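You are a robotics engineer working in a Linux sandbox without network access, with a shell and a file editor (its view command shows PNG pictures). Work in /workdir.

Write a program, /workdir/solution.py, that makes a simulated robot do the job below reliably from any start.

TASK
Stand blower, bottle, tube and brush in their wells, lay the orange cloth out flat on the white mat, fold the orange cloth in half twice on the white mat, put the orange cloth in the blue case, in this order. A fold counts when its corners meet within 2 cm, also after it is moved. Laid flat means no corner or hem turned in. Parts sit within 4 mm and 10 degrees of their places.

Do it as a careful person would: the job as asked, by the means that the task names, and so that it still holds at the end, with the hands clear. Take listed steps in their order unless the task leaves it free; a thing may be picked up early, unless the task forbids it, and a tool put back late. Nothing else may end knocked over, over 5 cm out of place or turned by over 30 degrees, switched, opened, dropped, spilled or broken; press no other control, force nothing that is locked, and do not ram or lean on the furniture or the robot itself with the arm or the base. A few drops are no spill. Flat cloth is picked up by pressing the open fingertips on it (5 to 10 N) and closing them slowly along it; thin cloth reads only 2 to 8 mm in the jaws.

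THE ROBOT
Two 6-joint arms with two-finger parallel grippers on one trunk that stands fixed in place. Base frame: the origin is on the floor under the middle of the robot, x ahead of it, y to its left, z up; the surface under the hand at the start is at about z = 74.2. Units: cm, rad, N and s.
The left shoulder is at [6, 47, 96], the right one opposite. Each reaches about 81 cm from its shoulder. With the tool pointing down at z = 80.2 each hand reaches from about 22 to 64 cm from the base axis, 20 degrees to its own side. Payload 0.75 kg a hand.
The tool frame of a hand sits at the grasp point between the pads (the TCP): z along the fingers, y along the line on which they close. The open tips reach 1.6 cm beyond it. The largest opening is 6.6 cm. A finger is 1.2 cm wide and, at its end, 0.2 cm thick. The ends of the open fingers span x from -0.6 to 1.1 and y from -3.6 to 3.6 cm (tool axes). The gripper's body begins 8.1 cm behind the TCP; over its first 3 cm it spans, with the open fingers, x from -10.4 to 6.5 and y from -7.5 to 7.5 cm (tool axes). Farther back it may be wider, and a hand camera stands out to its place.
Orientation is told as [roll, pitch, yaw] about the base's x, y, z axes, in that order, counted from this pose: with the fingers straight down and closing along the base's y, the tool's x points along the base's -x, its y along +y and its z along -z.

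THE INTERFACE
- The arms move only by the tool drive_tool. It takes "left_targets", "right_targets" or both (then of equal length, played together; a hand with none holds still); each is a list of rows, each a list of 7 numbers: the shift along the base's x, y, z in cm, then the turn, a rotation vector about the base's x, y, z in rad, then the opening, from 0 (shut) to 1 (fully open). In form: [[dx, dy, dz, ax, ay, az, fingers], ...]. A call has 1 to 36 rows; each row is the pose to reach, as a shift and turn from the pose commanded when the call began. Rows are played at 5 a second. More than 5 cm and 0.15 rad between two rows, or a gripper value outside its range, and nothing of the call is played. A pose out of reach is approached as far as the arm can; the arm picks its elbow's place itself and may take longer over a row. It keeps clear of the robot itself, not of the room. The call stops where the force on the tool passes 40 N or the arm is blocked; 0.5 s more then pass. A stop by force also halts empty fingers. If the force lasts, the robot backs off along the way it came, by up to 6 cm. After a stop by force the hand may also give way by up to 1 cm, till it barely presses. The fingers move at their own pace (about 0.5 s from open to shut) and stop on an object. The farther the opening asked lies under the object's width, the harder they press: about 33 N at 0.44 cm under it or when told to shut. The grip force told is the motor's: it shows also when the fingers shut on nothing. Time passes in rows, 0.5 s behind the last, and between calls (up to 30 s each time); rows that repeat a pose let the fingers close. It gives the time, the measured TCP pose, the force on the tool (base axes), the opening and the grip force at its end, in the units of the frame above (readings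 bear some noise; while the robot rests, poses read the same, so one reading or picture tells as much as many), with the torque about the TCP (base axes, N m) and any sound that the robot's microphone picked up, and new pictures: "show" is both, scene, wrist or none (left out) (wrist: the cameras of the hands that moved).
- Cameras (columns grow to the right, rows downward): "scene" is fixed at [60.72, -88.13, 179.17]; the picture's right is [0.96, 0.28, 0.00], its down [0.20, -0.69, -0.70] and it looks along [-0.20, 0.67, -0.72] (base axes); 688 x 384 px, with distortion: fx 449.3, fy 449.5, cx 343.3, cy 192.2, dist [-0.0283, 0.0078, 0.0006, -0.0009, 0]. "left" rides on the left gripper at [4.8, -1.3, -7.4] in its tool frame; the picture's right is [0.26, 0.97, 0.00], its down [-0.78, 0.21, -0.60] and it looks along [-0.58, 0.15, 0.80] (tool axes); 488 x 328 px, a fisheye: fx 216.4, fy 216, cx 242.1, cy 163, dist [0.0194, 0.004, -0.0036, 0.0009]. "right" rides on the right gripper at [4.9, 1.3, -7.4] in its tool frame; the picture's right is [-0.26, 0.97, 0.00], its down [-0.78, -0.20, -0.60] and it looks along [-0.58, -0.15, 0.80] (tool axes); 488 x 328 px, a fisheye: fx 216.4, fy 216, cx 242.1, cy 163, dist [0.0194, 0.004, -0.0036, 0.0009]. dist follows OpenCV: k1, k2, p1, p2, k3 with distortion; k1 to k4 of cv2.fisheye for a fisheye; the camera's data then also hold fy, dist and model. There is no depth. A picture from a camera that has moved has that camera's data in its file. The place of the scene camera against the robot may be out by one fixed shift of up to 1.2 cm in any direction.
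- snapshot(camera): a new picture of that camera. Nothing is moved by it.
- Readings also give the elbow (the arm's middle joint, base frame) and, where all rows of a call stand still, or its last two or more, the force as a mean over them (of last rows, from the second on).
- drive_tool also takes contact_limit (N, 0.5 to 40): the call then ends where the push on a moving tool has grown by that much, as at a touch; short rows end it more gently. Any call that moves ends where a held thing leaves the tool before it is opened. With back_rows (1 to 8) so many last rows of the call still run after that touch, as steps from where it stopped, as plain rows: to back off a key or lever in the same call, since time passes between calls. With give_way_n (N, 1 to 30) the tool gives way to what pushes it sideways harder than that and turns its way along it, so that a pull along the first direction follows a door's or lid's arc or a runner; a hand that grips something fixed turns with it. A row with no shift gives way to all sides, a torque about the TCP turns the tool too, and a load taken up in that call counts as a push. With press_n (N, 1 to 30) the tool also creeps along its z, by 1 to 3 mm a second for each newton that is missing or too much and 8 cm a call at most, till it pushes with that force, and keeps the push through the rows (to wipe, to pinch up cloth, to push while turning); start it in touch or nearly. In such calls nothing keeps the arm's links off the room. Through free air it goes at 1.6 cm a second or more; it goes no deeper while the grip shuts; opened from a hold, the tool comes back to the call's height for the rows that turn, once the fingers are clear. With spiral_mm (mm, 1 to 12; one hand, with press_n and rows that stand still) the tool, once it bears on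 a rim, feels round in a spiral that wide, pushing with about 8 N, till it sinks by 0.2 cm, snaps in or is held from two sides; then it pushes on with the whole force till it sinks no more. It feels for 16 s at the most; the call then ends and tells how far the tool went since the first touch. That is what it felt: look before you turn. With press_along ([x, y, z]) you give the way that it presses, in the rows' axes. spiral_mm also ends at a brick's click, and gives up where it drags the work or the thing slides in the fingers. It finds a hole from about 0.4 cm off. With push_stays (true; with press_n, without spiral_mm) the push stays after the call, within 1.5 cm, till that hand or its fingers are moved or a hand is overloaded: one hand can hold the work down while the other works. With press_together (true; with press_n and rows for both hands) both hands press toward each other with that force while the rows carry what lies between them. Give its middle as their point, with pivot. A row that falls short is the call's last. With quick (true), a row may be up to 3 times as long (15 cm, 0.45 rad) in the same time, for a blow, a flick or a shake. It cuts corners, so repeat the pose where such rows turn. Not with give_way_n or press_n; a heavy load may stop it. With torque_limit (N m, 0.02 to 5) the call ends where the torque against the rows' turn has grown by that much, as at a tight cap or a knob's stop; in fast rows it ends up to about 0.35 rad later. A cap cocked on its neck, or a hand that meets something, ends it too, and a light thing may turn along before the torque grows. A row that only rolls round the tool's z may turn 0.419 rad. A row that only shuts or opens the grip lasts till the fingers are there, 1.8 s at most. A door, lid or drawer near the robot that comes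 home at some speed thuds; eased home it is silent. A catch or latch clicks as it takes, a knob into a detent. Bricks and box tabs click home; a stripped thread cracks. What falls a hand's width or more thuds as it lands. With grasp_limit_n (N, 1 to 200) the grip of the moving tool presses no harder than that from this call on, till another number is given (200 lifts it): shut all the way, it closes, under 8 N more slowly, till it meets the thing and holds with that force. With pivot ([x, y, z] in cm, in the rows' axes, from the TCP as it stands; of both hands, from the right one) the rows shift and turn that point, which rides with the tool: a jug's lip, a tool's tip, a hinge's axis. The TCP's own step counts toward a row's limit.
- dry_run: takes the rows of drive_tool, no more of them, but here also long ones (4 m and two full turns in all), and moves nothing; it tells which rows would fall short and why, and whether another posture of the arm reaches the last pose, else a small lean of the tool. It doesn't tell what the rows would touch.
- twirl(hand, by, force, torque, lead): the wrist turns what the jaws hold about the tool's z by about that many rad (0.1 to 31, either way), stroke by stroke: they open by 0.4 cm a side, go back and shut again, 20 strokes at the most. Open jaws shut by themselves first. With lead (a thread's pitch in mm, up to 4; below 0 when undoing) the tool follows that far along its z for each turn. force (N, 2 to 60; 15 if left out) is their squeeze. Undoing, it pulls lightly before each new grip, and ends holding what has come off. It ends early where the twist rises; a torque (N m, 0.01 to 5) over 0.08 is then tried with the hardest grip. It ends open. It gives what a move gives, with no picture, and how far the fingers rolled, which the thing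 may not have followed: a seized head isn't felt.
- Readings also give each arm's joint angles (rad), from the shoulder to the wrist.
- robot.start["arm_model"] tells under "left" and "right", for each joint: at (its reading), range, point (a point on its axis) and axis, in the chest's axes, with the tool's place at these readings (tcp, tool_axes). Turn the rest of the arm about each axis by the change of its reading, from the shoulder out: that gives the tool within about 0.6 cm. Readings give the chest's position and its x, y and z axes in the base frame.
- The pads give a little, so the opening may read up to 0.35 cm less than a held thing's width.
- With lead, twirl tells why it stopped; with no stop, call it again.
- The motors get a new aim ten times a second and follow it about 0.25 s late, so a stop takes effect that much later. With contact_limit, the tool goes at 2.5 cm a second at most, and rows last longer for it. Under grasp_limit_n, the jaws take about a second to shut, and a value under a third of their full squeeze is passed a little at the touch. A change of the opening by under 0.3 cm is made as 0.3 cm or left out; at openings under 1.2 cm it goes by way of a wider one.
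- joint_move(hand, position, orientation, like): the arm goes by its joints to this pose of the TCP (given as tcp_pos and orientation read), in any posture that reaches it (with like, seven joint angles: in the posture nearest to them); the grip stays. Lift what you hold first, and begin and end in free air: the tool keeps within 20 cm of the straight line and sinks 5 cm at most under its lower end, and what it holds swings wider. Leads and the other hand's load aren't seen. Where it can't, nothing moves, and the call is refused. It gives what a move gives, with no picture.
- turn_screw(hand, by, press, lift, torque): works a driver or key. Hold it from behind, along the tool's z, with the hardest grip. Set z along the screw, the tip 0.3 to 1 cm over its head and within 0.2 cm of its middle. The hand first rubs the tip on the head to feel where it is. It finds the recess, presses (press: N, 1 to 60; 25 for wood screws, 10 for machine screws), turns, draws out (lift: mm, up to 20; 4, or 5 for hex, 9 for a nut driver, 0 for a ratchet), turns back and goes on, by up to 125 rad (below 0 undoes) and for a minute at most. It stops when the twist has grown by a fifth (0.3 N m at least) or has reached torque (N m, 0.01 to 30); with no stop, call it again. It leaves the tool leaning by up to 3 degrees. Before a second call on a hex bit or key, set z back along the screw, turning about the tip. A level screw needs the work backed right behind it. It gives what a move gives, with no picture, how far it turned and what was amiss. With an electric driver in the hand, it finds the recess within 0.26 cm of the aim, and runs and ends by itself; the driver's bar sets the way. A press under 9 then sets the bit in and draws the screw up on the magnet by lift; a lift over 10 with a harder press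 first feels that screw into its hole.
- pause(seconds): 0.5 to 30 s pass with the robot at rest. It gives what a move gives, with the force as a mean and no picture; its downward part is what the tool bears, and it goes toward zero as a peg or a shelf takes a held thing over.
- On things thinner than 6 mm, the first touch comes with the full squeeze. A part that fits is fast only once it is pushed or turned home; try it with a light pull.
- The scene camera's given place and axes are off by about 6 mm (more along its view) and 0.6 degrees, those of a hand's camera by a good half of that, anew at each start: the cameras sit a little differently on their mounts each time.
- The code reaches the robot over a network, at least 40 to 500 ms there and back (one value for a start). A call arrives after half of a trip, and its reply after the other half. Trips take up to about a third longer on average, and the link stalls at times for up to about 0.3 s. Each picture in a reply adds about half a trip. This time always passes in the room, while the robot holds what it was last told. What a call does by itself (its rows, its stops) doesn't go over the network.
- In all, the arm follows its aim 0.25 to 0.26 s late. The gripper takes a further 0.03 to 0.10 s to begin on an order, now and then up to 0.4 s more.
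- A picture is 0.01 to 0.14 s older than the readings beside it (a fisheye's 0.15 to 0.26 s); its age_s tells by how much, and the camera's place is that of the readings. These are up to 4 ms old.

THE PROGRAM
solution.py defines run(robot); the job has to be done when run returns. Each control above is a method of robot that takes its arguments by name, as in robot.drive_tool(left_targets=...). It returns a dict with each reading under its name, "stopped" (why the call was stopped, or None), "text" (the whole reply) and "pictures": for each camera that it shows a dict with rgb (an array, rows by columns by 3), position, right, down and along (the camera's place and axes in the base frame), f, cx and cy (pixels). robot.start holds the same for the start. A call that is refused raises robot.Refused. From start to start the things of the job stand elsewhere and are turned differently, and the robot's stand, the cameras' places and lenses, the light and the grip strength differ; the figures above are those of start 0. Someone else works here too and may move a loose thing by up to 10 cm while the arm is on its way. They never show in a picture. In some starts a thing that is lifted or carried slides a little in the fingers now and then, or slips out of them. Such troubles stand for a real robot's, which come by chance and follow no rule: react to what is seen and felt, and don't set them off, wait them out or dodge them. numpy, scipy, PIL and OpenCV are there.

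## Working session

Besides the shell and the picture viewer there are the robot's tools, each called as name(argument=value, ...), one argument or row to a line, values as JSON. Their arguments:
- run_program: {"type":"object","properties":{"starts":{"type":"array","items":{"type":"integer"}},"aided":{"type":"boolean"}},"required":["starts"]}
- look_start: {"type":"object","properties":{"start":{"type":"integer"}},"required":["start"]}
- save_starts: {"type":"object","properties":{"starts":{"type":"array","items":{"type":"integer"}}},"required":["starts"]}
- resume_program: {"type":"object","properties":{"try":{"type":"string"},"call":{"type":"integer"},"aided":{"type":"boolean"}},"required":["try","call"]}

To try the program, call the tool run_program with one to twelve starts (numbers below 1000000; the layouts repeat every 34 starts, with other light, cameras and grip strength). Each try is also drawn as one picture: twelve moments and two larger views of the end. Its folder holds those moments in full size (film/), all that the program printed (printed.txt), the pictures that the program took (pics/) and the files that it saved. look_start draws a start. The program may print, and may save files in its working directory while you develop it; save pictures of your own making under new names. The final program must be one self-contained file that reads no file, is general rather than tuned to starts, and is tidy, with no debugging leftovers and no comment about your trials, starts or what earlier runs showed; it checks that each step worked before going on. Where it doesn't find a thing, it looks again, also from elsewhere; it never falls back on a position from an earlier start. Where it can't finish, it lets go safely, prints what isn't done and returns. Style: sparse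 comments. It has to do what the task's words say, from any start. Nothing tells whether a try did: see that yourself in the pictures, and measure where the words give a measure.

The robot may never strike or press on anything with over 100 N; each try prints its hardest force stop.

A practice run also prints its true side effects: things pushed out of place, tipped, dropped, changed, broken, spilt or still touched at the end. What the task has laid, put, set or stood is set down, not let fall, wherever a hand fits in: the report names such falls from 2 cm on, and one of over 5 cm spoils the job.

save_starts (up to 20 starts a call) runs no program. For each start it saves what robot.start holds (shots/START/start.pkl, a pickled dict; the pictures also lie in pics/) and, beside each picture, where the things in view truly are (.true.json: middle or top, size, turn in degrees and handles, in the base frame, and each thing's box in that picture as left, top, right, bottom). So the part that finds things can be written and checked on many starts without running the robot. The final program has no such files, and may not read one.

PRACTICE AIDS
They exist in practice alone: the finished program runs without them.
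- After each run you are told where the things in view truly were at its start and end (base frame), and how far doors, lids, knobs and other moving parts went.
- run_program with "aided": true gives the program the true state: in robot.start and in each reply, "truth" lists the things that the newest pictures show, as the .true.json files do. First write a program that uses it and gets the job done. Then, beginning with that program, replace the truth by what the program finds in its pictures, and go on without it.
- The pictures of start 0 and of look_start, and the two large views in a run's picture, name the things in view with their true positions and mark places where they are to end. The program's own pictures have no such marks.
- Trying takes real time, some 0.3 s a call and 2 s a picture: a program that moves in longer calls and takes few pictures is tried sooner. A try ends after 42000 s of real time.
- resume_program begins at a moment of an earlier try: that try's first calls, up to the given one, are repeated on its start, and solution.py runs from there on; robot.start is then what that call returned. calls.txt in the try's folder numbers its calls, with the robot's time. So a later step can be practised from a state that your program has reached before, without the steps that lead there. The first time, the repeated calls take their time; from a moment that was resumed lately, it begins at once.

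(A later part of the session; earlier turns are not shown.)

```bash
cd /workdir && sed -n 80,135p src/d_items.py; echo ......; sed -n 275,520p src/d_items.py
```

```text
    def ground(self, item, point):
        """The height of what the item rests on at this point."""
        if self.case.gap(point) > 0:
            return self.mat.ground(point)
        on_foam = self.case.local(point)[0] > Case.HALF and norm((point - self.case.well(item))[:2]) > 1.2
        return Case.FOAM if on_foam else Case.FLOOR

    def find(self, item, views, fallen=False):
        return item.find(views, self.mat, self.ground, fallen or not item.upright)

    def locate(self, item, fallen=False):
        """Finds the item, and on the way the others that stand about."""
        views = []
        for view in self.lookouts(item.foot):
            views = views[-1:] + [view]
            self.note_heap(view)
            found = [other for other in self.items if other not in self.packed and self.find(other, views, fallen and other is item)]
            log("locate", item.name, [(o.name, o.foot, o.axis[2].round(1), round(o.share, 2)) for o in found])  #D
            if item in found and len(views) == 2:
                return
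            fallen = fallen or (item.foot is not None and len(views) == 2)
        if fallen:
            raise Trouble(f"the {item.name} is nowhere to be seen")
        self.locate(item, True)

    def see_case(self, view):
        """Keeps the case's place if the picture shows it well enough."""
        free = [item.name for item in self.items if item not in self.packed]
        fits = [self.case.matched(view, free or list(Case.WELLS))] if self.case else [(0.0, None)]
        if fits[0][0] < 0.6 and (guess := Case.guess(view, self.mat)):
            fits.append(guess.matched(view, free or list(Case.WELLS)))
        share, case = max(fits, key=lambda fit: fit[0])
        log("  case", case and case.place, round(share, 2))  #D
        if share < (0.6 if free else 0.4):
            return False
        self.place_case(case)
        return True

    def place_case(self, case):
        self.case = case
        for item in self.packed:
            item.foot = case.well(item)

    def locate_case(self):
        for height, swing in ((24, 0), (34, 0.6), (34, -0.6)):
            rough = self.case if self.case and not swing else Case.guess(self.scene(), self.mat)
            target = rough.point(Case.END - 3, 0, 0) if rough else self.mat.point(5, -30)
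            view = self.look_at(self.right, target, height, swing)
            if view and self.see_case(view):
                return
        raise Trouble("the case's wells are not to be seen")

    # -- planning

    def room(self, pose, shape=HAND_CORNERS):
......

    def upright_tilt(self):
        return np.arctan2(-self.held[1][0], -self.held[1][2])

    def holding_pose(self, foot, yaw, short=0.0):
        """The pose at which the held item stands upright, or that much short of it, with its foot there."""
        R = attitude(yaw, self.upright_tilt() - short)
        return foot - R @ self.held[0], R

    def foot_in(self, pose):
        return pose[0] + pose[1] @ self.held[0]

    def carry(self, arm, item, goal, lowest):
        """Takes the item to above a pose, its foot at lowest or as much higher as what is in the way needs."""
        balls, best = self.obstacles(item), (-np.inf, None)
        for z, inward in itertools.product(np.arange(lowest, TABLE_Z + 15, 1.5), (0, 7, 14)):
            first, last = ((p + (z - self.foot_in((p, R))[2]) * UP, R) for p, R in (arm.pose, goal))
            p, R = arm.sweep(first, last, [0.5])[0]
            via = p - inward * heading(bearing(p - arm.shoulder)), R
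            poses = arm.sweep(first, via, np.linspace(0.16, 1, 11)) + arm.sweep(via, last, np.linspace(0, 0.84, 11))
            feet = np.array([self.foot_in(pose) for pose in poses])
            beside = norm(feet[:, None, :2] - balls[:, :2]) - (item.width / 2 if item.upright else item.top)
            gap = min(np.min(np.maximum(beside, z - balls[:, 2]) - balls[:, 3], initial=9),
                      z - np.where(self.case.gap(feet) < item.width, Case.RIM, MAT_Z).max(),
                      0.3 + min(hand_gap(pose, arm.opening, balls) for pose in poses))
            if gap > best[0] and all(arm.inverse(*pose) is not None for pose in [first, last] + poses[::3]):
                best = gap, (first, via, last)
                if gap > 1.5:
                    break
        if best[0] < 0.3:
            raise OutOfReach(f"there is no way to carry the {item.name}")
        log("  carry at", z, inward, best[0], self.foot_in(goal))  #D
        self.go(arm, best[1][0], step=1.5)
        self.inspect(arm, item)
        self.go(arm, *best[1][1:], step=2, rest=2)

    def let_go(self, arm, item, opening):
        self.fingers({arm: min(1.0, (arm.opening + 0.7) / FULL_OPEN)}, rows=1)
        self.fingers({arm: min(1.0, opening / FULL_OPEN)}, rows=1, grasp_limit_n=200)
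        self.held, (p, R) = None, arm.pose
        self.go(arm, (p + 2.5 * UP, R), self.stand_off(item, (p, R)), step=1.5)

    def set_down(self, arm, item, foot, yaw, short=0.0):
        foot = foot + short * item.radius(0) * UP
        self.carry(arm, item, self.holding_pose(foot, yaw, short), MAT_Z + 2)
        self.inspect(arm, item)
        self.lower(arm, self.holding_pose(foot, yaw, short), (1.1, 0.6))
        self.go(arm, self.holding_pose(foot - 0.2 * UP, yaw, short), step=0.3, contact_limit=9)
        log("  set", self.foot_in(arm.pose) - foot, arm.force, short, tr(self, item, foot))  #D
        item.foot, item.axis = at_height(self.foot_in(arm.pose), MAT_Z), UP
        self.let_go(arm, item, self.opening_for(item))

    def put_back(self, arm, item):
        """Where the table keeps the hand from leaning far enough, the item rocks upright on its foot."""
        short = max(self.upright_tilt() - 0.53 - 0.1 * item.hold, 0.0)
        self.set_down(arm, item, *self.free_place(arm, item, self.upright_tilt() - short, arm.pose), short)

    # -- the wells

    def press_home(self, item, yaw):
        """Lowers the held item into its well, but never the fingertips, which could not open there."""
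        arm, rim = self.right, self.case.well(item) + Case.DEPTH * UP

        def depth():
            return rim[2] - self.foot_in(arm.pose)[2]

        def sink(goal, step, force):
            p, R = self.holding_pose(rim, yaw)
            spare = (p + R @ TIP - rim)[2] - 0.5 * abs(R[2, 0]) - 0.35
            return self.go(arm, (p - min(goal, spare) * UP, R), step=step, contact_limit=force)

        self.lower(arm, self.holding_pose(rim, yaw), (2.0, 1.2))
        self.inspect(arm, item)
        self.lower(arm, self.holding_pose(rim, yaw), (0.7, 0.35))
        log("  over", self.foot_in(arm.pose) - rim, tr(self, item, self.foot_in(arm.pose)), arm.force)  #D
        sink(1.1, 0.3, 9)
        log("  in", self.foot_in(arm.pose) - rim, arm.force)  #D
        if depth() < 0.6:
            self.call("drive_tool", right_targets=[[0.0] * 7] * 3, press_n=6, press_along=[0, 0, -1], spiral_mm=4)
            log("  spiral", self.reading["stopped"], self.foot_in(arm.pose) - rim, arm.force, self.reading["t"])  #D
        self.inspect(arm, item)
        if depth() > 0.6 and not self.askew:
            sink(Case.DEPTH + 0.1, 0.5, 10)
            self.inspect(arm, item)
        log("  home", self.foot_in(arm.pose) - self.case.well(item), arm.force, tr(self, item, self.case.well(item)))  #D
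        return depth() > Case.DEPTH - 0.9 and not self.askew

    def insert(self, item):
        """Stands the held item in its well; gives whether it went in."""
        arm = self.right
        for _ in range(6):
            well = self.case.well(item)
            way = self.approach(arm, item, well, [self.upright_tilt()], item.width + 0.9)
            if not way:
                break
            yaw = way[0]
            self.carry(arm, item, self.holding_pose(well + heading(yaw), yaw), Case.RIM + 3)
            if not self.see_case(self.inspect(arm, item)):
                self.go(arm, (arm.pose[0] + 8 * UP, arm.pose[1]), rest=2)
                self.see_case(self.inspect(arm, item))
            elif norm(self.case.well(item) - well) < 1.0 and not self.askew and self.press_home(item, yaw):
                item.foot, item.axis = self.case.well(item), UP
                self.let_go(arm, item, item.width + 0.9)
                return True
            if self.askew:
                break
        self.put_back(arm, item)
        return False

    def in_well(self, item):
        self.fingers({self.right: 1.0}, rows=1)
        view, well = self.look(self.right), self.case.well(item)
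        shares, foot, _ = item.match([view], well, UP, 0.5 * np.eye(6)[:2])
        log("  in well", shares, foot - well, tr(self, item, well))  #D
        return shares[0] > 0.25 and norm(foot - well) < 0.6

    # -- fallen items

    def lying_pose(self, item, foot, axis, R):
        p = foot + item.hold * axis - R @ PAD
        lowest = (p + R @ TIP)[2] - 0.5 * abs(R[2, 0])
        return p + max(0, self.ground(item, p) + 0.15 - lowest) * UP, R

    def lying_grasp(self, arm, item, foot, axis, attitudes):
        """The first of these attitudes at which the hand can take the item lying there, or None."""
        balls = np.vstack([self.obstacles(item), self.case.spheres()])
        for R in attitudes:
            pose = self.lying_pose(item, foot, axis, R)
            above = pose[0] + 9 * UP, R
            if self.clearance(pose, above, item.width + 1.5, balls) > 0.2 and arm.reaches(pose, above):
                return R
        return None

    def pick_lying(self, arm, item, R):
        def pose_for(item):
            return self.lying_pose(item, item.foot, item.axis, R)

        self.pick(arm, item, pose_for, (pose_for(item)[0] + 9 * UP, R))

    def stand_up(self, item):
        """A hand that leans over the item's top swings it upright; where none can, the item is first laid better."""
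        def over_the_top(axis):
            return [attitude(bearing(axis), lean) for lean in (-0.72, -0.62, -0.52)]

        arms = sorted(self.arms, key=lambda arm: norm(item.foot - arm.shoulder))
        for arm in arms:
            R = self.lying_grasp(arm, item, item.foot, item.axis, over_the_top(item.axis))
            if R is not None:
                self.pick_lying(arm, item, R)
                return self.put_back(arm, item)
        leans = sorted(itertools.product(np.arange(-0.4, 0.66, 0.1), (0, 0.3, -0.3, 0.6, -0.6), (0, np.pi)),
                       key=lambda option: abs(option[0]) + 2 * abs(option[1]))
        for arm in arms:
            R = self.lying_grasp(arm, item, item.foot, item.axis, [attitude(bearing(item.axis) + skew + flip, lean) for lean, skew, flip in leans])
            if R is not None:
                return self.lay_better(arm, item, R, over_the_top)
        raise Trouble(f"the fallen {item.name} is out of reach")

    def lay_better(self, arm, item, R, attitudes_for):
        along = np.cross(R[:, 1], UP) * np.sign(np.cross(R[:, 1], UP) @ item.axis)
        start = item.foot + item.hold * item.axis + 4 * UP, R
        for middle in self.mat_places(item, lambda place: 0.3 * norm(place - self.mat.point(-10, 7 * arm.side)))[:60]:
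            for swing in (0, 0.5, -0.5, 1.0, -1.0, 1.4, -1.4, 1.9, -1.9):
                axis = heading(bearing(middle - arm.shoulder) + swing)
                foot = middle + item.width / 2 * UP - item.hold * axis
                goal = self.lying_pose(item, foot, axis, rot(UP * (bearing(axis) - bearing(along))) @ R)
                if (self.lying_grasp(arm, item, foot, axis, attitudes_for(axis)) is not None
                        and self.lying_grasp(arm, item, foot, axis, [goal[1]]) is not None and arm.passes(start, goal)):
                    self.pick_lying(arm, item, R)
                    self.carry(arm, item, goal, MAT_Z + item.width / 2 + 2)
                    self.lower(arm, goal, (1.0, 0.4, -0.1), contact_limit=10)
                    item.foot, item.axis = foot, axis
                    return self.let_go(arm, item, self.opening_for(item))
        raise Trouble(f"there is no room on the mat for the fallen {item.name}")

    # -- the whole way of an item

    def fetch(self, item):
        """The left hand brings the item to the mat, or else sets aside what hems it in; gives whether it was the item."""
        others = [other for other in self.items if other not in self.packed and other.foot is not None and other.upright]
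        for thing in sorted(others, key=lambda other: norm(other.foot - item.foot)):
            way = self.approach(self.left, thing, thing.foot, np.arange(0, 1.05, 0.1), self.opening_for(thing), 0.8)
            if way:
                start = self.grasp_pose(thing, thing.foot + 3 * UP, *way)
                foot, yaw = self.free_place(self.left, thing, way[1], start, thing is not item)
                log(thing.name, "left", way, foot, yaw)  #D
                self.pick_standing(self.left, thing, *way)
                self.set_down(self.left, thing, foot, yaw)
                return thing is item
        raise Trouble(f"the {item.name} is out of reach")

    def rid_hand(self):
        """Sets a held item down on the mat, or else on whatever lies under it."""
        arm, item = self.holder
        try:
            self.put_back(arm, item)
        except Trouble:
            if self.held and arm.opening > item.radius(item.hold):
                p, R = arm.pose
                self.go(arm, (p + (TABLE_Z - self.foot_in((p, R))[2]) * UP, R), step=0.6, contact_limit=9)
                item.foot = self.foot_in(arm.pose)
            self.let_go(arm, item, FULL_OPEN)

    def pack(self, item):
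        seen = False
        for _ in range(14):
            try:
                if not seen:
                    self.locate(item)
                seen = False
                if not item.upright:
                    self.stand_up(item)
                elif norm(item.foot - self.case.well(item)) < 1.2:
                    return self.packed.append(item)
                elif way := self.way_to_well(item):
                    log(item.name, "way", way, self.reading["t"])  #D
                    self.pick_standing(self.right, item, *way)
                    if self.insert(item) and self.in_well(item):
                        return self.packed.append(item)
                    self.locate_case()
                else:
                    seen = self.fetch(item)
            except Lost as lost:
                log("LOST", lost, self.reading["t"])  #D
                self.held = None
                self.fingers({arm: max(arm.grip, 0.5) for arm in self.arms}, grasp_limit_n=200)
            except OutOfReach:
                log("UNREACHED", traceback.format_exc()[-400:])  #D
                if self.held:
                    self.rid_hand()
                self.park(*self.arms)
        raise Trouble(f"the {item.name} is not in its well")
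```

```bash
cd /workdir && sed -n 1,250p src/f_cloth.py; grep -n "misses" src/*.py
```

```text
# ---------------------------------------------------------------- handling cloth

FOREARM = 30.3
HAND_BALLS = np.array([(-8, 0, -11, 2.5), (-4, 0, -11, 2.5), (4.5, 0, -9, 2.5), (0, 5, -10.5, 2.5), (0, -5, -10.5, 2.5),
                       (0, 0, -12, 3.5), (0, 0, -18, 4), (0, 0, -4.5, 2.5), (0, 0, -1, 1.5)])
HAND_CROSS = np.array([*itertools.product((-11, 6.5), (-3, 3), (-8.1, -13)), *itertools.product((-3.5, 3.5), (-7.5, 7.5), (-8.1, -13)),
                       *itertools.product((-4.5, 4.5), (-4.5, 4.5), (-16, -20)), (7.5, 0, -6.5)])


def hand_balls(pose):
    return np.c_[pose[0] + HAND_BALLS[:, :3] @ pose[1].T, HAND_BALLS[:, 3]]


def balls_gap(a, b):
    return np.min(norm(a[:, None, :3] - b[:, :3]) - a[:, 3:] - b[:, 3])


def arms_gap(poses):
    """How near the two hands come to each other, or to the other's forearm."""
    balls = []
    for arm, (p, R) in poses.items():
        wrist = p + R @ TIP - HAND_LENGTH * R[:, 2]
        out = wrist - arm.shoulder
        elbow = wrist - out / 2 + np.sqrt(max(FOREARM**2 - out @ out / 4, 0)) * unit(np.cross(out, np.cross(UP, out)))
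        balls.append(np.r_[hand_balls((p, R)), np.linspace([*wrist, 4.5], [*elbow, 4.5], 9)])
    return balls_gap(*balls)


class Grip:
    """Where the open fingertips come down on the cloth, the bearing on which they close, and how they shift meanwhile."""

    def __init__(self, point, closing, width, drift=np.zeros(3), lean=np.zeros(3), slope=0.0):
        self.point, self.closing, self.width = at_height(point, MAT_Z), closing, width
        self.drift, self.lean, self.slope = drift, lean, slope
        self.pose = None


class ClothHands(ItemHands):
    """Looks at the cloth, pinches it and lets go of it."""

    def __init__(self, robot):
        super().__init__(robot)
        self.cloth_at = self.outline = None
        self.misses = 0
        self.wary = True

    def follow(self, paths, *arguments, **options):
        """Wherever they go, the hands keep off the walls."""
        def off_walls(p, R):
            corners = self.mat.local(p + np.vstack([HAND_CROSS, TIP]) @ R.T)
            return p - self.mat.R[:, :2] @ np.maximum(corners.max(0) + 1 - (FAR_WALL, SIDE_WALL), 0), R

        if self.mat:
            paths = {arm: [off_walls(*pose) for pose in path] for arm, path in paths.items()}
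        return super().follow(paths, *arguments, **options)

    def cloth_views(self, centre, height):
        """Pictures from two sides, by both hands where both get there."""
        poses = {arm: self.viewpoint(arm, centre, height, -arm.side * np.pi / 2 - bearing(centre - arm.shoulder), 0.7, 0.37)
                 for arm in self.arms if abs(centre[1]) < 22}
        if poses and None not in poses.values() and arms_gap(poses) > 2:
            self.move({arm: [arm.raised(arm.pose, 86 - arm.pose[0][2]), pose] for arm, pose in poses.items()},
                      dict.fromkeys(poses, 1.0), step=3.5, rest=2)
            return [self.look(arm) for arm in self.arms]
        arm = min(self.arms, key=lambda arm: norm(centre - arm.shoulder))
        return [view for swing in (0.6, -0.6) if (view := self.look_at(arm, centre, height - 5, swing))]

    def see_cloth(self, height=37.0):
        places = [self.cloth_at] + [self.mat.point(x, y) for x, y in ((-8, 35), (0, 0), (12, 35), (-5, -30))]
        for centre in [place for place in places if place is not None]:
            try:
                outline = Outline(self.cloth_views(centre, height), centre)
                if norm((outline.centre - centre)[:2]) > 9:
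                    outline = Outline(self.cloth_views(outline.centre, height), outline.centre)
                if not outline.whole:
                    aim = outline.centre + (0.5, 0.2, 0) * (outline.unseen[len(outline.unseen) // 2] - outline.centre)
                    outline = Outline(outline.views + self.cloth_views(aim, height), outline.centre)
            except Lost:
                continue
            self.cloth_at, self.outline = outline.centre, outline
            note(self, outline)  #D
            return outline
        raise Trouble("the cloth is nowhere to be seen")

    def can_take(self, arm, grip):
        pose = grip.pose = (arm.level_hand if grip.width else arm.hand)(grip.point, grip.closing, grip.lean)
        return (bool(pose) and self.room(pose, HAND_CROSS) > 1 and arm.reaches(pose, arm.raised(pose, 5))
                and max(hand_gap(pose, grip.width, self.obstacles()), balls_gap(hand_balls(pose), self.obstacles()) - 1.5 - grip.width / 2) > 0.5)

    def bear_down(self, rows, press=4, **options):
        """Plays rows of (shift, opening) while the fingertips press on the table."""
        targets = {arm.name + "_targets": [[*map(float, shift), 0.0, 0.0, 0.0, float(grip)] for shift, grip in steps]
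                   for arm, steps in rows.items()}
        for arm, steps in rows.items():
            arm.grip = steps[-1][1]
        return self.call("drive_tool", **targets, press_n=press, press_along=[0, 0, -1], **options)["stopped"]

    def land(self, arms, press=4):
        for _ in range(5):
            before = {arm: arm.tip[2] for arm in arms}
            self.bear_down({arm: [(np.zeros(3), arm.grip)] * 4 for arm in arms}, press)
            if all(before[arm] - arm.tip[2] < 0.04 or arm.force[2] > press + 1.5 for arm in arms):
                break

    def hover(self, grips, helper=()):
        """Brings the hands over their grips, and a helping hand over its pose, and sees whether the cloth is still there."""
        if not all(grip.pose or self.can_take(arm, grip) for arm, grip in grips.items()):
            raise OutOfReach("the cloth is out of reach")
        goals = {arm: arm.raised(pose, 10) for arm, pose in [(arm, grip.pose) for arm, grip in grips.items()] + [*dict(helper).items()]}
        if len(goals) == 1:
            self.take_turn(*goals)
        ways = [arm.sweep(arm.pose, goal, np.linspace(0.1, 0.9, 9)) for arm, goal in goals.items()]
        if len(goals) == 2 and min(arms_gap(dict(zip(goals, poses))) for poses in zip(*ways)) < 1.5:
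            self.park(*goals)
            self.move({arm: [(arm.shoulder + (aside := rot(0.4 * arm.side * UP)) @ (p - arm.shoulder) * 0.9 + 5 * UP, aside @ R)]
                       for arm, (p, R) in goals.items()}, step=3)
        self.move({arm: [goal] for arm, goal in goals.items()}, dict.fromkeys(goals, 1.0), step=3)
        self.wary = not (self.wary and any(self.outline.moved_in(self.look(arm)) for arm in grips))
        if not self.wary:
            raise Lost("the cloth is not where it was")

    def touch_down(self, grips, press, within=1.0):
        """Presses the fingertips, both bearing alike, on the cloth."""
        tips = {arm: grip.point + abs(grip.slope) * grip.width / 2 * UP for arm, grip in grips.items()}
        axes = {arm: rot(grip.slope * heading(grip.closing - np.pi / 2)) @ grip.pose[1] for arm, grip in grips.items()}

        def above(height):
            return {arm: [(tips[arm] + height * UP - axes[arm] @ TIP, axes[arm])] for arm in grips}

        for _ in range(3):
            self.move(above(2.5), {arm: grip.width / FULL_OPEN for arm, grip in grips.items()}, step=2)
            self.move(above(0.5), step=1.2)
            self.land(grips, press)
            miss = {arm: at_height(arm.tip - grip.point, 0.0) for arm, grip in grips.items()}
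            log("  down", *[np.r_[miss[a][:2], slope(a), a.tip[2], a.force[2]] for a in grips])  #D
            tilt = {arm: (arm.slope - grip.slope) * (grip.width > 0) for arm, grip in grips.items()}
            if all(abs(tilt[arm]) < 0.014 + 0.15 * abs(grip.slope) and norm(miss[arm]) < within for arm, grip in grips.items()):
                return
            for arm in grips:
                tips[arm] = tips[arm] - 0.8 * miss[arm]
                axes[arm] = rot(0.8 * tilt[arm] * np.cross(UP, axes[arm][:, 1])) @ axes[arm]

    def pinch(self, grips, press=4, squeeze=15, thickness=0.07, within=0.4):
        self.touch_down(grips, press, within)
        shares = np.r_[np.linspace(0, 1, 7)[1:], 1, 1]
        for _ in range(4):
            gaps = {arm: arm.opening * (arm.opening > 1.2) for arm in grips}
            stopped = self.bear_down({arm: [(s * gaps[arm] / grip.width * grip.drift, (1 - s) * gaps[arm] / FULL_OPEN) for s in shares]
                                      for arm, grip in grips.items()}, press, grasp_limit_n=squeeze)
            log("  closing", stopped, [(a.opening, self.reading[a.name + "_grasp_force"]) for a in grips])  #D
            if not stopped:
                break
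        self.call("pause", seconds=1.0)
        rel(self, "  pinched")  #D
        if any(arm.opening < thickness for arm in grips):
            self.misses += 1
            self.unpinch(grips)
            raise Lost("the cloth did not come between the fingers")

    def unpinch(self, grips):
        """Opens the fingers on the table, so that they draw the pinched place smooth again."""
        self.land(grips, 3)
        shares = np.r_[np.linspace(0, 1, 7)[1:], 1]
        rows = {}
        for arm, grip in grips.items():
            back = -rot(UP * (arm.closing - grip.closing)) @ grip.drift
            rows[arm] = [(s * back, s * grip.width / FULL_OPEN) for s in shares]
        self.bear_down(rows, 3, grasp_limit_n=200)
        self.lift_off(grips)

    def lift_off(self, arms):
        self.move({arm: [arm.raised(arm.pose, 1.5, EASY_REACH + 2), arm.raised(arm.pose, 6)] for arm in arms}, step=1.5)

    def fingertips(self, arm, track):
        """The grips with which the shut fingers can follow this track on the table without turning."""
        farthest = max(track, key=lambda point: norm(point - arm.shoulder))
        along = arm.radial_hand(farthest)[1][:, 2]
        for roll in (0, np.pi / 2, -np.pi / 2):
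            grips = [Grip(point, bearing(farthest - arm.shoulder) + np.pi / 2 + roll, 0.0, lean=unit(at_height(along, 0.0)) * np.arccos(-along[2]))
                     for point in (*track[::4], farthest, track[-1])]
            if all(self.can_take(arm, grip) for grip in grips):
                yield grips[0]

    def shove(self, options, press=4, relax=False):
        """Follows the first of these tracks that are within reach with pressed fingertips, which move all layers alike."""
        for tracks, grips in ((tracks, dict(zip(tracks, grips))) for tracks in options
                              for grips in itertools.product(*itertools.starmap(self.fingertips, tracks.items()))):
            if len(grips) == 1 or arms_gap({arm: grip.pose for arm, grip in grips.items()}) > 1.5:
                break
        else:
            raise OutOfReach("the cloth is out of reach")
        self.hover(grips)
        self.touch_down(grips, press)
        self.cloth_at = self.cloth_at + np.mean([track[-1] - track[0] for track in tracks.values()], 0)
        tell(self, "on")  #D
        ends = {arm: arm.tip + track[-1] - track[0] for arm, track in tracks.items()}
        self.bear_down({arm: [(point - track[0], 0.0) for point in [*track[1:], track[-1]]] for arm, track in tracks.items()}, press)
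        tell(self, "shoved"); log("  ends", *[(arm.tip - track[-1])[:2] for arm, track in tracks.items()], *[a.force for a in grips])  #D
        if relax:
            self.bear_down({arm: [(0.8 * at_height(arm.tip - end, 0.0), 0.0)] * 2 for arm, end in ends.items()}, press)
        self.lift_off(grips)

    def release(self, sweeps):
        """Opens a little and smooths the pinched place down along each hand's sweep."""
        self.fingers(dict.fromkeys(sweeps, 0.3), grasp_limit_n=200)
        self.trace({arm: [(arm.tip + sweep + rise * UP, arm.closing) for rise in (0, 7)] for arm, sweep in sweeps.items()}, step=1.0)

    def draw(self, routes, **options):
        """Moves hands that hold cloth."""
        stopped = self.trace(routes, **options)
        if stopped or any(arm.opening < 0.04 for arm in routes):
            log("  draw", stopped, [a.opening for a in routes])  #D
            raise Lost("the cloth has slipped")

    def drop_safely(self):
        """Lays down on the mat whatever cloth is still in a hand."""
        holding = [arm for arm in self.arms if arm.grip == 0 and arm.opening > 0.04]
        empty = [arm for arm in self.arms if arm not in holding]
        if empty:
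            self.park(*empty)
            self.fingers(dict.fromkeys(empty, 1.0), grasp_limit_n=200)
        if holding:
            middle = np.mean([arm.tip for arm in holding], 0)
            high = max(middle[2], MAT_Z + 14)
            for x, y in ((-8, 2), (-2, 8), (0, 14)):
                place = self.mat.point(x, y * sum(arm.side for arm in holding), 1.5)
                stations = at_height(middle, high), at_height(place, high), place
                with contextlib.suppress(OutOfReach):
                    self.trace({arm: [(arm.tip + station - middle, arm.closing) for station in stations] for arm in holding})
                    break
            else:
                self.move({arm: [(at_height(arm.pose[0], high), arm.pose[1])]
                           + [arm.radial_hand(self.mat.point(-5, 12 * arm.side, z)) for z in (14, 1.5)] for arm in holding})
            self.fingers(dict.fromkeys(holding, 0.6), grasp_limit_n=200)
            self.lift_off(holding)
            self.cloth_at = self.mat.point(-4, 0)


# ---------------------------------------------------------------- spreading the cloth

# a swing that throws the hanging cloth out behind the hands: how far they are short of their goal, and how high
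SWING = (19, 31.5), (31, 31.5), (20, 25), (15, 15), (11, 11), (6, 7)
RAISING = (8, 0), (20, 0.3), (28, 0.65), (33, 1)
# how high a corner of the flat cloth may seem to stand, and how far it may fall short
CURL, BLUNT = np.array([0.55, 0.55, 0.42, 0.55]), 0.75
# corners that stay higher than this would get tucked in by a fold, or gape
STANDING = 1.0, 0.7, 0.5, 1.0

src/a_core.py:496:        def misses(e):
src/a_core.py:507:            r = misses(self.errors)
src/a_core.py:508:            J = np.array([misses(self.errors + d) - r for d in np.diag(self.PRIOR * 0.01)]).T / 0.01
src/c_things.py:37:        """The colour that the eye meets towards each point, -1 where it misses; in the item's own axes."""
src/c_things.py:97:        def misses(x):
src/c_things.py:109:            x = optimize.least_squares(lambda x: np.concatenate(misses(x) + [0.5 * x]), x, loss="cauchy", f_scale=reach / 4).x
src/c_things.py:111:        return np.array([part[-1] @ (np.abs(miss) < 1) for part, miss in zip(found, misses(x))]), p, R[:, 2]
src/c_things.py:206:            def misses(x, start=case):
src/c_things.py:211:            fit = optimize.least_squares(misses, np.zeros(4), loss="cauchy", f_scale=reach / 4)
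src/f_cloth.py:46:        self.misses = 0
src/f_cloth.py:158:            self.misses += 1
src/f_cloth.py:304:        width = 3.6 + 0.7 * (self.misses % 3)
src/f_cloth.py:306:        for way in sorted(vertex.ways, key=lambda way: -way @ toward, reverse=self.misses % 2 == 1):
src/g_fold.py:60:        self.creased, self.misses, self.held_line, self.repeats = False, 0, end, 2
src/g_fold.py:176:        self.creased, self.misses = False, 0
src/g_fold.py:237:            self.misses += 1
```

```bash
cd /workdir && grep -n "def \|^class " src/a_core.py && sed -n '/    def trace/,/^    def [a-z_]*(self.*):$/p' src/a_core.py | head -60
```

```text
23:class Trouble(Exception):
27:class OutOfReach(Trouble):
33:def rot(vector):
37:def rotvec(matrix):
41:def orthonormal(matrix):
46:def norm(v):
50:def unit(v):
55:def at_height(xy, z):
60:def heading(angle):
64:def bearing(v):
68:def cross(a, b):
72:def wrap(angle, period=2 * np.pi):
76:def attitude(yaw, tilt=0.0, roll=0.0):
81:def sample(image, uv):
88:def peak(profile, score=None):
108:def tint(rgb):
113:def likeness(rgb):
121:class View:
124:    def __init__(self, picture):
135:    def placed(self, p, R):
140:    def project(self, points):
155:    def rays(self, uv):
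171:    def on_plane(self, uv, z):
175:    def colours(self, blur=0.7):
181:    def across(self, points, tangents, reach):
189:    def edges(self, points, outward, colours, reach):
204:def greenness(rgb):
208:class Grid:
211:    def __init__(self, centre, half, step):
218:    def draw(self, view, image, z):
221:    def cell(self, xy):
227:class Mat:
228:    def __init__(self, centre, yaw):
236:    def point(self, x, y, z=0.0):
239:    def local(self, points):
242:    def ground(self, points):
245:    def on_table(self, points, margin=0.0):
250:    def find(cls, views):
273:    def edges_in(self, view, reach):
285:    def trued(self, view):
296:    def white_in(self, view):
303:def finger_outline():
319:class Arm:
326:    def __init__(self, rig, name):
350:    def q(self):
354:    def opening(self):
358:    def pose(self):
362:    def tip(self):
367:    def closing(self):
371:    def slope(self):
375:    def force(self):
378:    def forward(self, q, errors=None):
392:    def nominal(self, q):
395:    def inverse(self, p, R, q=None, slack=False):
413:    def leaning(self, tip, closing, leans):
425:    def hand(self, tip, closing, lean=np.zeros(3)):
430:    def radial_hand(self, tip):
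433:    def level_hand(self, tip, closing, lean=np.zeros(3)):
440:    def on_lower_finger(self, point, yaw, pitch, opening, roll=0.0):
445:    def on_rear_finger(self, point, closing, lean, opening, way):
453:    def reach(self, pose):
458:    def raised(self, pose, height, reach=EASY_REACH):
463:    def reaches(self, *poses):
467:    def camera(self, p, R, errors=None):
471:    def view(self, reading):
487:    def corrected(self, view, errors=None):
495:    def fit(self, scale):
496:        def misses(e):
514:    def calibrate(self, views, mat):
540:    def lead(self, q, play):
546:    def sweep(self, start, end, shares):
560:    def passes(self, start, end):
563:    def rows(self, poses, grips, pace=1):
581:class Rig:
584:    def __init__(self, robot):
592:    def call(self, tool, **arguments):
600:    def look(self, arm):
603:    def scene(self, reply=None):
608:    def follow(self, paths, grips=None, rest=1, **options):
632:    def move(self, routes, grips=None, step=2.5, rest=1, **options):
634:        def rows_for(arm, leg):
647:    def trace(self, routes, grips=None, step=2.0, rest=1, leans=None, **options):
667:    def go(self, arm, *poses, grip=None, **options):
670:    def lower(self, arm, pose, heights, **options):
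677:    def fingers(self, grips, rows=2, **options):
    def trace(self, routes, grips=None, step=2.0, rest=1, leans=None, **options):
        """Moves the fingertips through lists of (point, bearing of closing), all in step."""
        nodes, leans = {}, {**dict.fromkeys(routes, np.zeros(3)), **(leans or {})}
        for arm, route in routes.items():
            closing = route[0][1] + wrap(arm.closing - route[0][1])
            nodes[arm] = np.array([[*arm.tip, closing]] + [[*point, angle] for point, angle in route])
        misfit = {arm: rotvec(arm.pose[1] @ arm.hand(n[0, :3], n[0, 3], leans[arm])[1].T) for arm, n in nodes.items()}
        rows = np.max([np.maximum(norm(np.diff(n[:, :3], axis=0)) / step, np.abs(np.diff(n[:, 3])) / 0.09)
                       for n in nodes.values()], axis=0)
        rows[0] = max(rows[0], max(norm(m) for m in misfit.values()) / 0.08, 1)
        marks = np.r_[0, np.cumsum(rows)]
        times = np.linspace(0, marks[-1], int(marks[-1]) + 2)[1:]
        paths = {arm: [] for arm in routes}
        for arm, n in nodes.items():
            for time in times:
                node = np.array([np.interp(time, marks, column) for column in n.T])
                R = rot(misfit[arm] * max(0, 1 - time / marks[1])) @ arm.hand(node[:3], node[3], leans[arm])[1]
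                paths[arm].append((node[:3] - R @ TIP, R))
        return self.follow(paths, grips, rest, **options)

    def go(self, arm, *poses, grip=None, **options):
```

```bash
cd /workdir && cat z11.py; echo ------; cat z10.py; echo -----; grep -n "def note" -A14 dev.py; grep -n "def rel" -A14 dev.py; grep -n "def tell" -A14 dev.py; ls runs/285_start214
```

```text
from lib import *
import sys,glob,re
T=[]
for d in sorted(sum([glob.glob(f'runs/{a}*') for a in sys.argv[1:]],[])):
    if not os.path.exists(d+'/log.txt'): continue
    L=open(d+'/log.txt').read().split('\n'); k=None
    for i,l in enumerate(L):
        m=re.match(r'SEEN (\d+) \S+ area (\d+)',l)
        if m: k=int(m[1])
        if l.startswith('STEP') and l.split()[1] in('first_fold','uncurl'):
            n=load(d+'/note%02d'%k); own=n['own']
            if own is None: continue
            own=np.array(own); o=Outline(n['views'],n['centre']); c=o.corners(); dq=o.dents()[0]; dc=-o.depth(c)
            for j in range(4):
                p=own[np.argmin(norm((own-c[j])[:,:2]))]
                T.append((round(dq[j],2),round(dc[j],2),l.split()[1],d[5:]+':%d'%k,j,'in %.1f z %.1f'%((c[j]-p)@unit(c[j]-o.centre),p[2]-MAT_Z)))
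T.sort(key=lambda r:max(r[:2]))
for r in T:
    if max(r[:2])>.7: print(*r)
print(len(T))
------
from lib import *
import sys,glob,re
T=[]
for d in sorted(sum([glob.glob(f'runs/{a}*') for a in sys.argv[1:]],[])):
    if not os.path.exists(d+'/log.txt'): continue
    L=open(d+'/log.txt').read().split('\n'); prev=''
    for i,l in enumerate(L):
        if l.startswith('STEP'): prev=l.split()[1]
        m=re.match(r'SEEN (\d+) \S+ area (\d+)',l)
        if not m: continue
        sh=next((x for x in L[i:i+4] if x.startswith('   shape')),None)
        if not sh or int(sh.split()[1])!=1 or prev!='crease': continue
        n=load(d+'/note%02d'%int(m[1])); own=n['own']
        if own is None: continue
        own=np.array(own); k=np.argsort(own[:,0])
        for nm,p in (('near',own[k[:2]]),('far',own[k[2:]])):
            p=p[np.argsort(p[:,2])]; T.append((round(norm(p[0]-p[1]),1),nm,d[5:]+':'+m[1],'low-high',(p[0]-p[1])[:2].round(1),'z',(p[:,2]-74.2).round(1),sh.split('CALL')[-1]))
T.sort(key=lambda r:r[0])
for r in T:
    if r[0]>1.4: print(*r)
print(len(T)); print([tuple(map(float,r[6])) for r in T if r[0]<=1.4 and r[1]=='far'])
-----
198:def note(c,o):
199-    t=truth(c,'cloth'); own=np.array(t['own_corners'])+getattr(c,'off',0) if t else None
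200-    NOTES.append(dict(views=o.views,centre=o.centre,own=own,t=c.reading['t'],open=t and t['lies_open'],top=t and t['top_z'],mat=c.mat))
201-    dump(NOTES[-1],'note%02d'%(len(NOTES)-1))
202-    log('SEEN',len(NOTES)-1,c.reading['t'],'area',round(o.area),o.whole,t and (t['lies_open'],t['top_z']),
203-        ' '.join(f"{i}:{v.score:.2f}"+('*%d'%norm(own-v.point).argmin() if t and norm(own-v.point).min()<1.2 else '') for i,v in enumerate(o.vertices)))
204-def draw_note(n,k=0,size=420,half=27,o=None,label=''):
205-    o=o or Outline(n['views'],n['centre']); g=Grid(o.centre,half,2*half/size); v=o.views[k]
206-    im=np.nan_to_num(g.draw(v,v.rgb.astype(np.float32),MAT_Z+.1)).clip(0,255).astype(np.uint8)[::-1,::-1].copy()
207-    px=lambda p: tuple(int(x) for x in (size-g.cell(p))[::-1])
208-    for p in o.points[::3]: cv2.circle(im,px(p),0,(0,0,255),-1)
209-    for i,x in enumerate(o.vertices):
210-        cv2.putText(im,f'{i}:{x.score:.1f}',tuple(np.add(px(x.point+2.2*x.outward),(-14,4)).tolist()),0,.42,(0,0,160),1)
211-    if n['own'] is not None:
212-        for i,p in enumerate(n['own']): cv2.circle(im,px(p),5,(0,255,255),1)
334:def rel(c,tag):
335-    if not truth(c,'cloth'): return log(tag,[(a.opening,c.reading[a.name+'_grasp_force']) for a in c.arms if a.opening<1.5])
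336-    o=cc(c); m=o.mean(0); p=pairs(c)
337-    log(tag,'mid',m[:2],' '.join(f'{i}:({a:.1f} {b:.1f} {z:.1f})' for i,(a,b,z) in enumerate(np.c_[(o-m)[:,:2],o[:,2]-MAT_Z])),'pairs',p,[(a.opening,c.reading[a.name+'_grasp_force']) for a in c.arms if a.opening<1.5],'top',truth(c,'cloth')['top_z'])
338-def big(c,tag,arm):
339-    im=c.look(arm).rgb[10:260,100:400]; im=cv2.resize(im,None,fx=1.05,fy=1.05,interpolation=cv2.INTER_CUBIC); cv2.putText(im,tag,(5,20),0,.6,(0,0,255),2); SNAPS.append(im); sheet(SNAPS,'sheet.png',5,1)
340-def snap(c,tag,*arms):
341-    v=c.scene(); t=truth(c,'cloth'); p=np.array(t['centre']) if t else c.cloth_at
342-    u=v.project(p).astype(int); im=cv2.copyMakeBorder(v.rgb,100,100,100,100,0)[u[1]+40:u[1]+150,u[0]+35:u[0]+165]
343-    im=cv2.resize(im,(315,262),interpolation=cv2.INTER_CUBIC); cv2.putText(im,f'{len(NOTES)} {tag}',(5,20),0,.6,(255,255,0),2); SNAPS.append(im); sheet(SNAPS,"sheet.png",5,1)
344-    for a in arms: big(c,tag,a)
345-def two(c,o,hem=2.0,fold=1.2,lean=.45,flip=0,end=1.0,press=9,back=.5,shift=0,low=2.0):
346-    nr,fr,fl,nl=q=o.quad(); L,R=c.arms
347-    u=unit(fr+fl-nr-nl); v=np.cross(UP,u); near,far=(nr+nl)/2+shift*v,(fr+fl)/2+shift*v
348-    G={R:Grip(near+hem*u,bearing(v)+flip*np.pi,6.5,lean=lean*u),L:Grip(far-fold*u,bearing(v),6.5)}
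--
433:def relu(c,tag,u):
434-    if not truth(c,'cloth'): return
435-    o=cc(c); m=o.mean(0); v=np.cross(UP,u)
436-    log(f'{tag:8}',' '.join(f'{i}:({(p-m)@u:.1f} {(p-m)@v:.1f} {p[2]-MAT_Z:.1f})' for i,p in enumerate(o)),'max',round(float(pairs(c).max()),1),[a.opening for a in c.arms],'top',truth(c,'cloth')['top_z'])
437-def tell(c,tag):
438-    if not truth(c,'cloth'): return log(f'  {tag:8}',[a.opening for a in c.arms])
439-    o=c.mat.centre
440-    log(f'  {tag:8}',' '.join('%d:(%.1f %.1f %.1f)'%(i,*p) for i,p in enumerate(cc(c)-o)),'max',round(float(pairs(c).max()),1),[a.opening for a in c.arms],'R (%.1f %.1f %.1f)'%tuple(c.right.tip-o),'L (%.1f %.1f %.1f)'%tuple(c.left.tip-o),'top',truth(c,'cloth')['top_z'],(b:=truth(c,'blower')) and b['centre'][:2])
441-def corner_note(c,view,grid,p):
442-    im=cv2.resize(np.nan_to_num(grid.draw(view,view.colours(),MAT_Z+.15)).clip(0,255).astype(np.uint8)[::-1,::-1],(210,210)); px=lambda q: tuple(int(x) for x in (210-grid.cell(q)*210/grid.shape[0])[::-1])
443-    cv2.circle(im,px(p),3,(0,0,255),-1); log('  corner',c.mat.local(p))
444-    for q in cc(c) if truth(c,'cloth') else []:
445-        if q[2]<MAT_Z+1: cv2.circle(im,px(q),4,(0,255,255),1)
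446-    SNAPS.append(im)
447-def held_truly(c):
437:def tell(c,tag):
438-    if not truth(c,'cloth'): return log(f'  {tag:8}',[a.opening for a in c.arms])
439-    o=c.mat.centre
440-    log(f'  {tag:8}',' '.join('%d:(%.1f %.1f %.1f)'%(i,*p) for i,p in enumerate(cc(c)-o)),'max',round(float(pairs(c).max()),1),[a.opening for a in c.arms],'R (%.1f %.1f %.1f)'%tuple(c.right.tip-o),'L (%.1f %.1f %.1f)'%tuple(c.left.tip-o),'top',truth(c,'cloth')['top_z'],(b:=truth(c,'blower')) and b['centre'][:2])
441-def corner_note(c,view,grid,p):
442-    im=cv2.resize(np.nan_to_num(grid.draw(view,view.colours(),MAT_Z+.15)).clip(0,255).astype(np.uint8)[::-1,::-1],(210,210)); px=lambda q: tuple(int(x) for x in (210-grid.cell(q)*210/grid.shape[0])[::-1])
443-    cv2.circle(im,px(p),3,(0,0,255),-1); log('  corner',c.mat.local(p))
444-    for q in cc(c) if truth(c,'cloth') else []:
445-        if q[2]<MAT_Z+1: cv2.circle(im,px(q),4,(0,255,255),1)
446-    SNAPS.append(im)
447-def held_truly(c):
448-    if not truth(c,'cloth'): return ''
449-    o=cc(c); o=o[np.argsort(norm(o-c.right.tip))[:2]]; return ((o-c.right.tip)@c.right.pose[1]).ravel()
450-def near(c,tag,a):
451-    v=c.look(a); x=145 if a.side>0 else 120
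calls.txt
film
film.png
log.txt
middle463.pkl
middle464.pkl
note00.pkl
note01.pkl
note02.pkl
note03.pkl
note04.pkl
note05.pkl
note06.pkl
note07.pkl
note08.pkl
note09.pkl
note10.pkl
note11.pkl
note12.pkl
note13.pkl
note14.pkl
note15.pkl
packed.pkl
pics
printed.txt
rises.pkl
sheet.png
shots.pkl
solution.py
```

```bash
cd /workdir && cat > z12.py <<'EOF'
from lib import *
import sys,glob,re
T=[]
for d in sorted(sum([glob.glob(f'runs/{a}*') for a in sys.argv[1:]],[])):
    if not os.path.exists(d+'/log.txt'): continue
    L=open(d+'/log.txt').read().split('\n'); fl=None
    for i,l in enumerate(L):
        if l.startswith('  shut '): op=re.search(r'\[([^\]]*)\]',l)[1]
        if l.startswith('  seen'):
            fl=np.array([float(x) for x in re.findall(r'-?\d+\.?\d*',l)])
        m=re.match(r'SEEN (\d+) \S+ area (\d+)',l)
        if not m or fl is None: continue
        n=load(d+'/note%02d'%int(m[1])); own=n['own']; f=n['mat'].point(*fl[:2]); fl=None
        if own is None: continue
        own=np.array(own); o=Outline(n['views'],n['centre']); c=o.corners(); way=n['mat'].R[:,0]; q=o.quad()
        own=own[np.argsort(own[:,2])]
        T.append((round((own[2:].mean(0)-own[:2].mean(0))@way,1),'side %.2f'%o.sides()[2],'beyond %.2f'%((c[2]-f)@way),'bottom %.2f'%((f-q[3])@way),'lat %.1f'%((own[2:].mean(0)-own[:2].mean(0))[1]),op,d[5:]+':'+m[1]))
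for r in sorted(T): print(*r)
EOF
python3 z12.py 27 28
```

```text
-2.6 side 14.84 beyond 0.02 bottom 14.89 lat -7.3 0.19, 0.19 284_start210:17
-1.2 side 16.99 beyond 2.17 bottom 14.48 lat 0.2 0.25, 0.25 284_start204:11
-0.7 side 15.31 beyond -0.21 bottom 15.59 lat 0.1 0.26, 0.64 285_start218:13
-0.5 side 15.02 beyond -0.06 bottom 15.07 lat 0.5 0.27, 0.24 284_start202:51
-0.5 side 16.06 beyond 1.75 bottom 14.13 lat 0.2 0.3, 0.3 284_start208:31
-0.4 side 13.88 beyond 0.14 bottom 13.77 lat -0.4 0.27, 0.16 284_start208:52
-0.4 side 15.34 beyond 0.28 bottom 14.83 lat 0.3 0.26, 0.29 285_start219:32
-0.4 side 15.55 beyond 1.39 bottom 14.07 lat -0.0 0.23, 0.29 284_start201:10
-0.3 side 15.16 beyond 0.56 bottom 14.53 lat 0.1 0.26, 0.22 285_start221:11
-0.3 side 15.25 beyond 0.40 bottom 14.73 lat -0.3 0.27, 0.24 285_start222:17
-0.2 side 14.86 beyond 0.26 bottom 14.38 lat -0.0 0.23, 0.18 285_start219:17
-0.2 side 14.97 beyond 0.72 bottom 14.32 lat 0.0 0.23, 0.18 285_start219:49
-0.1 side 14.74 beyond 0.18 bottom 14.52 lat -0.3 0.26, 0.18 284_start205:11
0.1 side 14.52 beyond -0.58 bottom 15.12 lat 0.0 0.26, 0.25 285_start215:12
0.1 side 15.03 beyond 1.35 bottom 13.45 lat 0.2 0.26, 0.33 284_start206:37
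0.2 side 14.86 beyond 0.10 bottom 14.64 lat 1.0 0.25, 0.25 285_start216:11
0.2 side 14.99 beyond -0.86 bottom 15.68 lat -0.5 0.27, 0.23 284_start204:27
0.2 side 15.10 beyond 0.25 bottom 14.75 lat -0.7 0.23, 0.18 285_start223:19
0.2 side 15.58 beyond 0.92 bottom 14.59 lat -0.4 0.24, 0.3 284_start200:17
0.3 side 15.18 beyond 0.49 bottom 14.65 lat 0.2 0.27, 0.24 284_start200:34
0.4 side 14.87 beyond 0.44 bottom 14.53 lat -0.9 0.27, 0.19 284_start211:10
0.4 side 15.34 beyond 0.11 bottom 15.12 lat -0.2 0.27, 0.21 285_start217:18
0.4 side 15.37 beyond 0.74 bottom 14.54 lat -0.1 0.29, 0.22 285_start220:15
0.5 side 15.27 beyond 0.86 bottom 14.33 lat -0.1 0.25, 0.29 285_start212:11
0.5 side 15.76 beyond 1.01 bottom 14.34 lat 0.7 0.24, 0.29 284_start206:52
0.6 side 14.84 beyond 0.28 bottom 14.54 lat 0.7 0.27, 0.24 284_start202:11
0.6 side 14.91 beyond -0.32 bottom 15.06 lat 1.3 0.26, 0.26 284_start203:18
0.6 side 15.68 beyond 1.30 bottom 14.24 lat 0.7 0.31, 0.26 284_start206:19
0.7 side 15.36 beyond 0.81 bottom 14.53 lat -0.3 0.25, 0.2 284_start207:11
1.0 side 15.29 beyond 1.13 bottom 14.05 lat -0.3 0.24, 0.19 284_start209:19
1.2 side 15.85 beyond 1.23 bottom 14.47 lat -0.7 0.24, 0.16 285_start214:13
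2.5 side 17.22 beyond 3.06 bottom 13.38 lat 0.6 0.22, 0.22 284_start206:11
```

```bash
cd /workdir && cp -r src src_bak26 && cat > p1.py <<'EOF'
from ed import *
sub('g_fold','''        self.refolds = 0

''','''        self.refolds = 0
        self.lead, self.fold_at = 0.0, None

''')
sub('g_fold','''        tell(self, "shut"); near(self, "shut", left); log("  along", along)  #D
''','''        tell(self, "shut"); near(self, "shut", left); log("  along", along)  #D
        too_few, too_many = left.opening < TWO_LAYERS[0], left.opening > TWO_LAYERS[1]
        if too_few or too_many:
            self.misses += MISSES if too_many else 1
            self.back_out(left, lambda depth, z, opening: under(along, depth, z, opening), 1.9)
            self.go(right, right.hand(grip.point + grip.drift + 0.6 * UP, grip.closing, grip.lean), step=0.8)
            self.unpinch({right: grip})
            raise Lost("the loose corners don't lie flat between the fingers")
''')
sub('g_fold','''    def take_end(self, half):
''','''    def back_out(self, arm, pose_for, depth):
        """Opens the hand and draws it from under the cloth; pose_for gives a pose for its depth, its height and the opening."""
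        self.go(arm, pose_for(depth, 0.4, 3.0), grip=3.0 / FULL_OPEN, step=0.4)
        self.go(arm, pose_for(-2, 0.6, 3.0), pose_for(-3, 6, 3.0), step=0.8)

    def take_end(self, half):
''')
sub('g_fold','''            self.go(right, under(*track[-1], 0.4, 3.0), grip=3.0 / FULL_OPEN, step=0.4)
            self.go(right, under(track[-1, 0], -2, 0.6, 3.0), under(track[-1, 0], -3, 6, 3.0), step=0.8)
''','''            self.back_out(right, lambda *place: under(track[-1, 0], *place), track[-1, 1])
''')
sub('g_fold','''across - 3.5 * way, across - 0.4 / span * way
        self.cloth_at = last - 3.5 * way
''','''across + (self.lead - 3.5) * way, across - 0.4 / span * way
        self.cloth_at, self.fold_at = last - 3.5 * way, far_left - SIDE / 2 * way
''')
sub('g_fold','''    def shed(self, grips''','''    def aim_anew(self, outline):
        """Spreads a quarter whose halves differ in length; the next second fold makes up for that."""
        fell_short = (self.fold_at - outline.quad()[3]) @ self.mat.R[:, 0] > 0
        self.lead = np.clip(self.lead + (0.5 if fell_short else -0.5), -1, 1)
        log("  lead", self.lead)  #D
        self.spread_once(outline)

    def shed(self, grips''')
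sub('g_fold','''class Folded:
''','''# what the jaws read on two layers of cloth, and after how many bad grips the half is made anew
TWO_LAYERS, MISSES = (0.2, 0.325), 4


class Folded:
''')
sub('h_job','''        if folds == 2 and outline.is_folded(2) and outline.sides()[2] < 15.6:
''','''        if folds == 2 and outline.area < 280 and outline.sides()[2] > 15.6:
            return self.aim_anew, 0
        if folds == 2 and outline.is_folded(2):
''')
sub('h_job','''        if folds == 1 and outline.is_folded(1):
''','''        if folds == 1 and outline.is_folded(1) and self.misses < MISSES:
''')
sub('h_job','''np.all(self.rises < STANDING):''','''np.all(self.rises < STANDING) and outline.depth(outline.corners()).min() > -1.2 * BLUNT:''')
EOF
python3 p1.py && ./build.sh && wc solution.py && grep -h "^  shut " runs/2[78]*/log.txt | sed 's/.*max [0-9.]* //' | cut -d, -f1 | sort | uniq -c; grep -h "^  blunt" runs/28*/log.txt | wc -l; python3 z11.py 284 285 | tail -40
```

```text
  2539  16159 131995 solution.py
      1 [0.19
      1 [0.22
      4 [0.23
      4 [0.24
      4 [0.25
      7 [0.26
      8 [0.27
      1 [0.29
      1 [0.3
      1 [0.31
104
0.84 0.4 first_fold 285_start217:10 2 in 1.3 z 0.1
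0.86 0.4 first_fold 284_start206:15 1 in -0.1 z 0.1
0.87 0.6 uncurl 285_start213:8 1 in 0.4 z 1.3
0.9 0.18 first_fold 284_start200:13 2 in -0.3 z 0.7
0.91 0.6 uncurl 284_start206:47 2 in 0.4 z 1.4
0.91 0.88 uncurl 285_start216:6 2 in 0.8 z 1.7
0.92 0.54 uncurl 285_start213:39 2 in 0.4 z 1.3
0.95 0.32 uncurl 284_start200:12 2 in -0.1 z 0.5
0.98 0.63 first_fold 284_start200:30 2 in 0.4 z 0.1
1.01 0.84 uncurl 285_start213:32 1 in 0.5 z 1.3
1.02 0.34 uncurl 284_start200:10 2 in -0.1 z 1.4
0.79 1.02 uncurl 285_start219:41 1 in 1.2 z 1.4
0.86 1.03 uncurl 284_start200:10 1 in 1.3 z 1.1
1.03 0.31 uncurl 284_start203:8 1 in -0.1 z 0.2
1.06 0.65 uncurl 285_start213:10 1 in 0.5 z 1.3
1.08 0.73 uncurl 285_start213:32 3 in 0.1 z 0.2
0.96 1.08 first_fold 285_start223:15 0 in 1.8 z 0.1
1.09 0.7 first_fold 284_start208:15 1 in 0.4 z 0.1
1.13 0.71 uncurl 285_start213:11 1 in 0.5 z 1.3
1.14 0.74 first_fold 285_start213:12 1 in 0.6 z 1.3
1.18 0.65 uncurl 285_start214:6 2 in 1.1 z 0.4
1.01 1.18 uncurl 285_start223:13 0 in 2.0 z 0.1
1.21 0.63 first_fold 285_start216:7 2 in 0.4 z 1.1
1.24 0.96 uncurl 285_start213:31 1 in 0.6 z 1.3
0.99 1.26 uncurl 285_start223:14 0 in 2.0 z 0.1
1.09 1.27 uncurl 285_start223:12 0 in 2.0 z 0.1
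1.31 0.96 uncurl 285_start213:30 1 in 0.5 z 1.3
1.15 1.33 uncurl 284_start203:8 2 in 1.7 z 1.3
1.33 1.17 uncurl 284_start210:32 2 in 2.0 z 0.1
1.4 1.38 uncurl 284_start210:53 1 in 1.9 z 1.6
1.51 1.34 uncurl 284_start210:40 1 in 2.2 z 0.1
1.55 1.14 uncurl 284_start208:24 2 in 1.2 z 2.4
1.6 1.32 uncurl 284_start210:31 2 in 2.2 z 0.1
1.67 1.16 uncurl 284_start210:39 1 in 2.2 z 0.1
1.7 0.97 uncurl 285_start213:61 2 in 0.5 z 0.3
1.91 0.77 uncurl 285_start213:62 2 in 0.3 z 0.1
2.22 1.54 uncurl 284_start202:33 1 in 3.2 z 0.6
2.24 1.59 uncurl 284_start202:32 1 in 3.4 z 0.2
2.45 1.8 uncurl 284_start206:46 2 in 1.9 z 2.2
400
```

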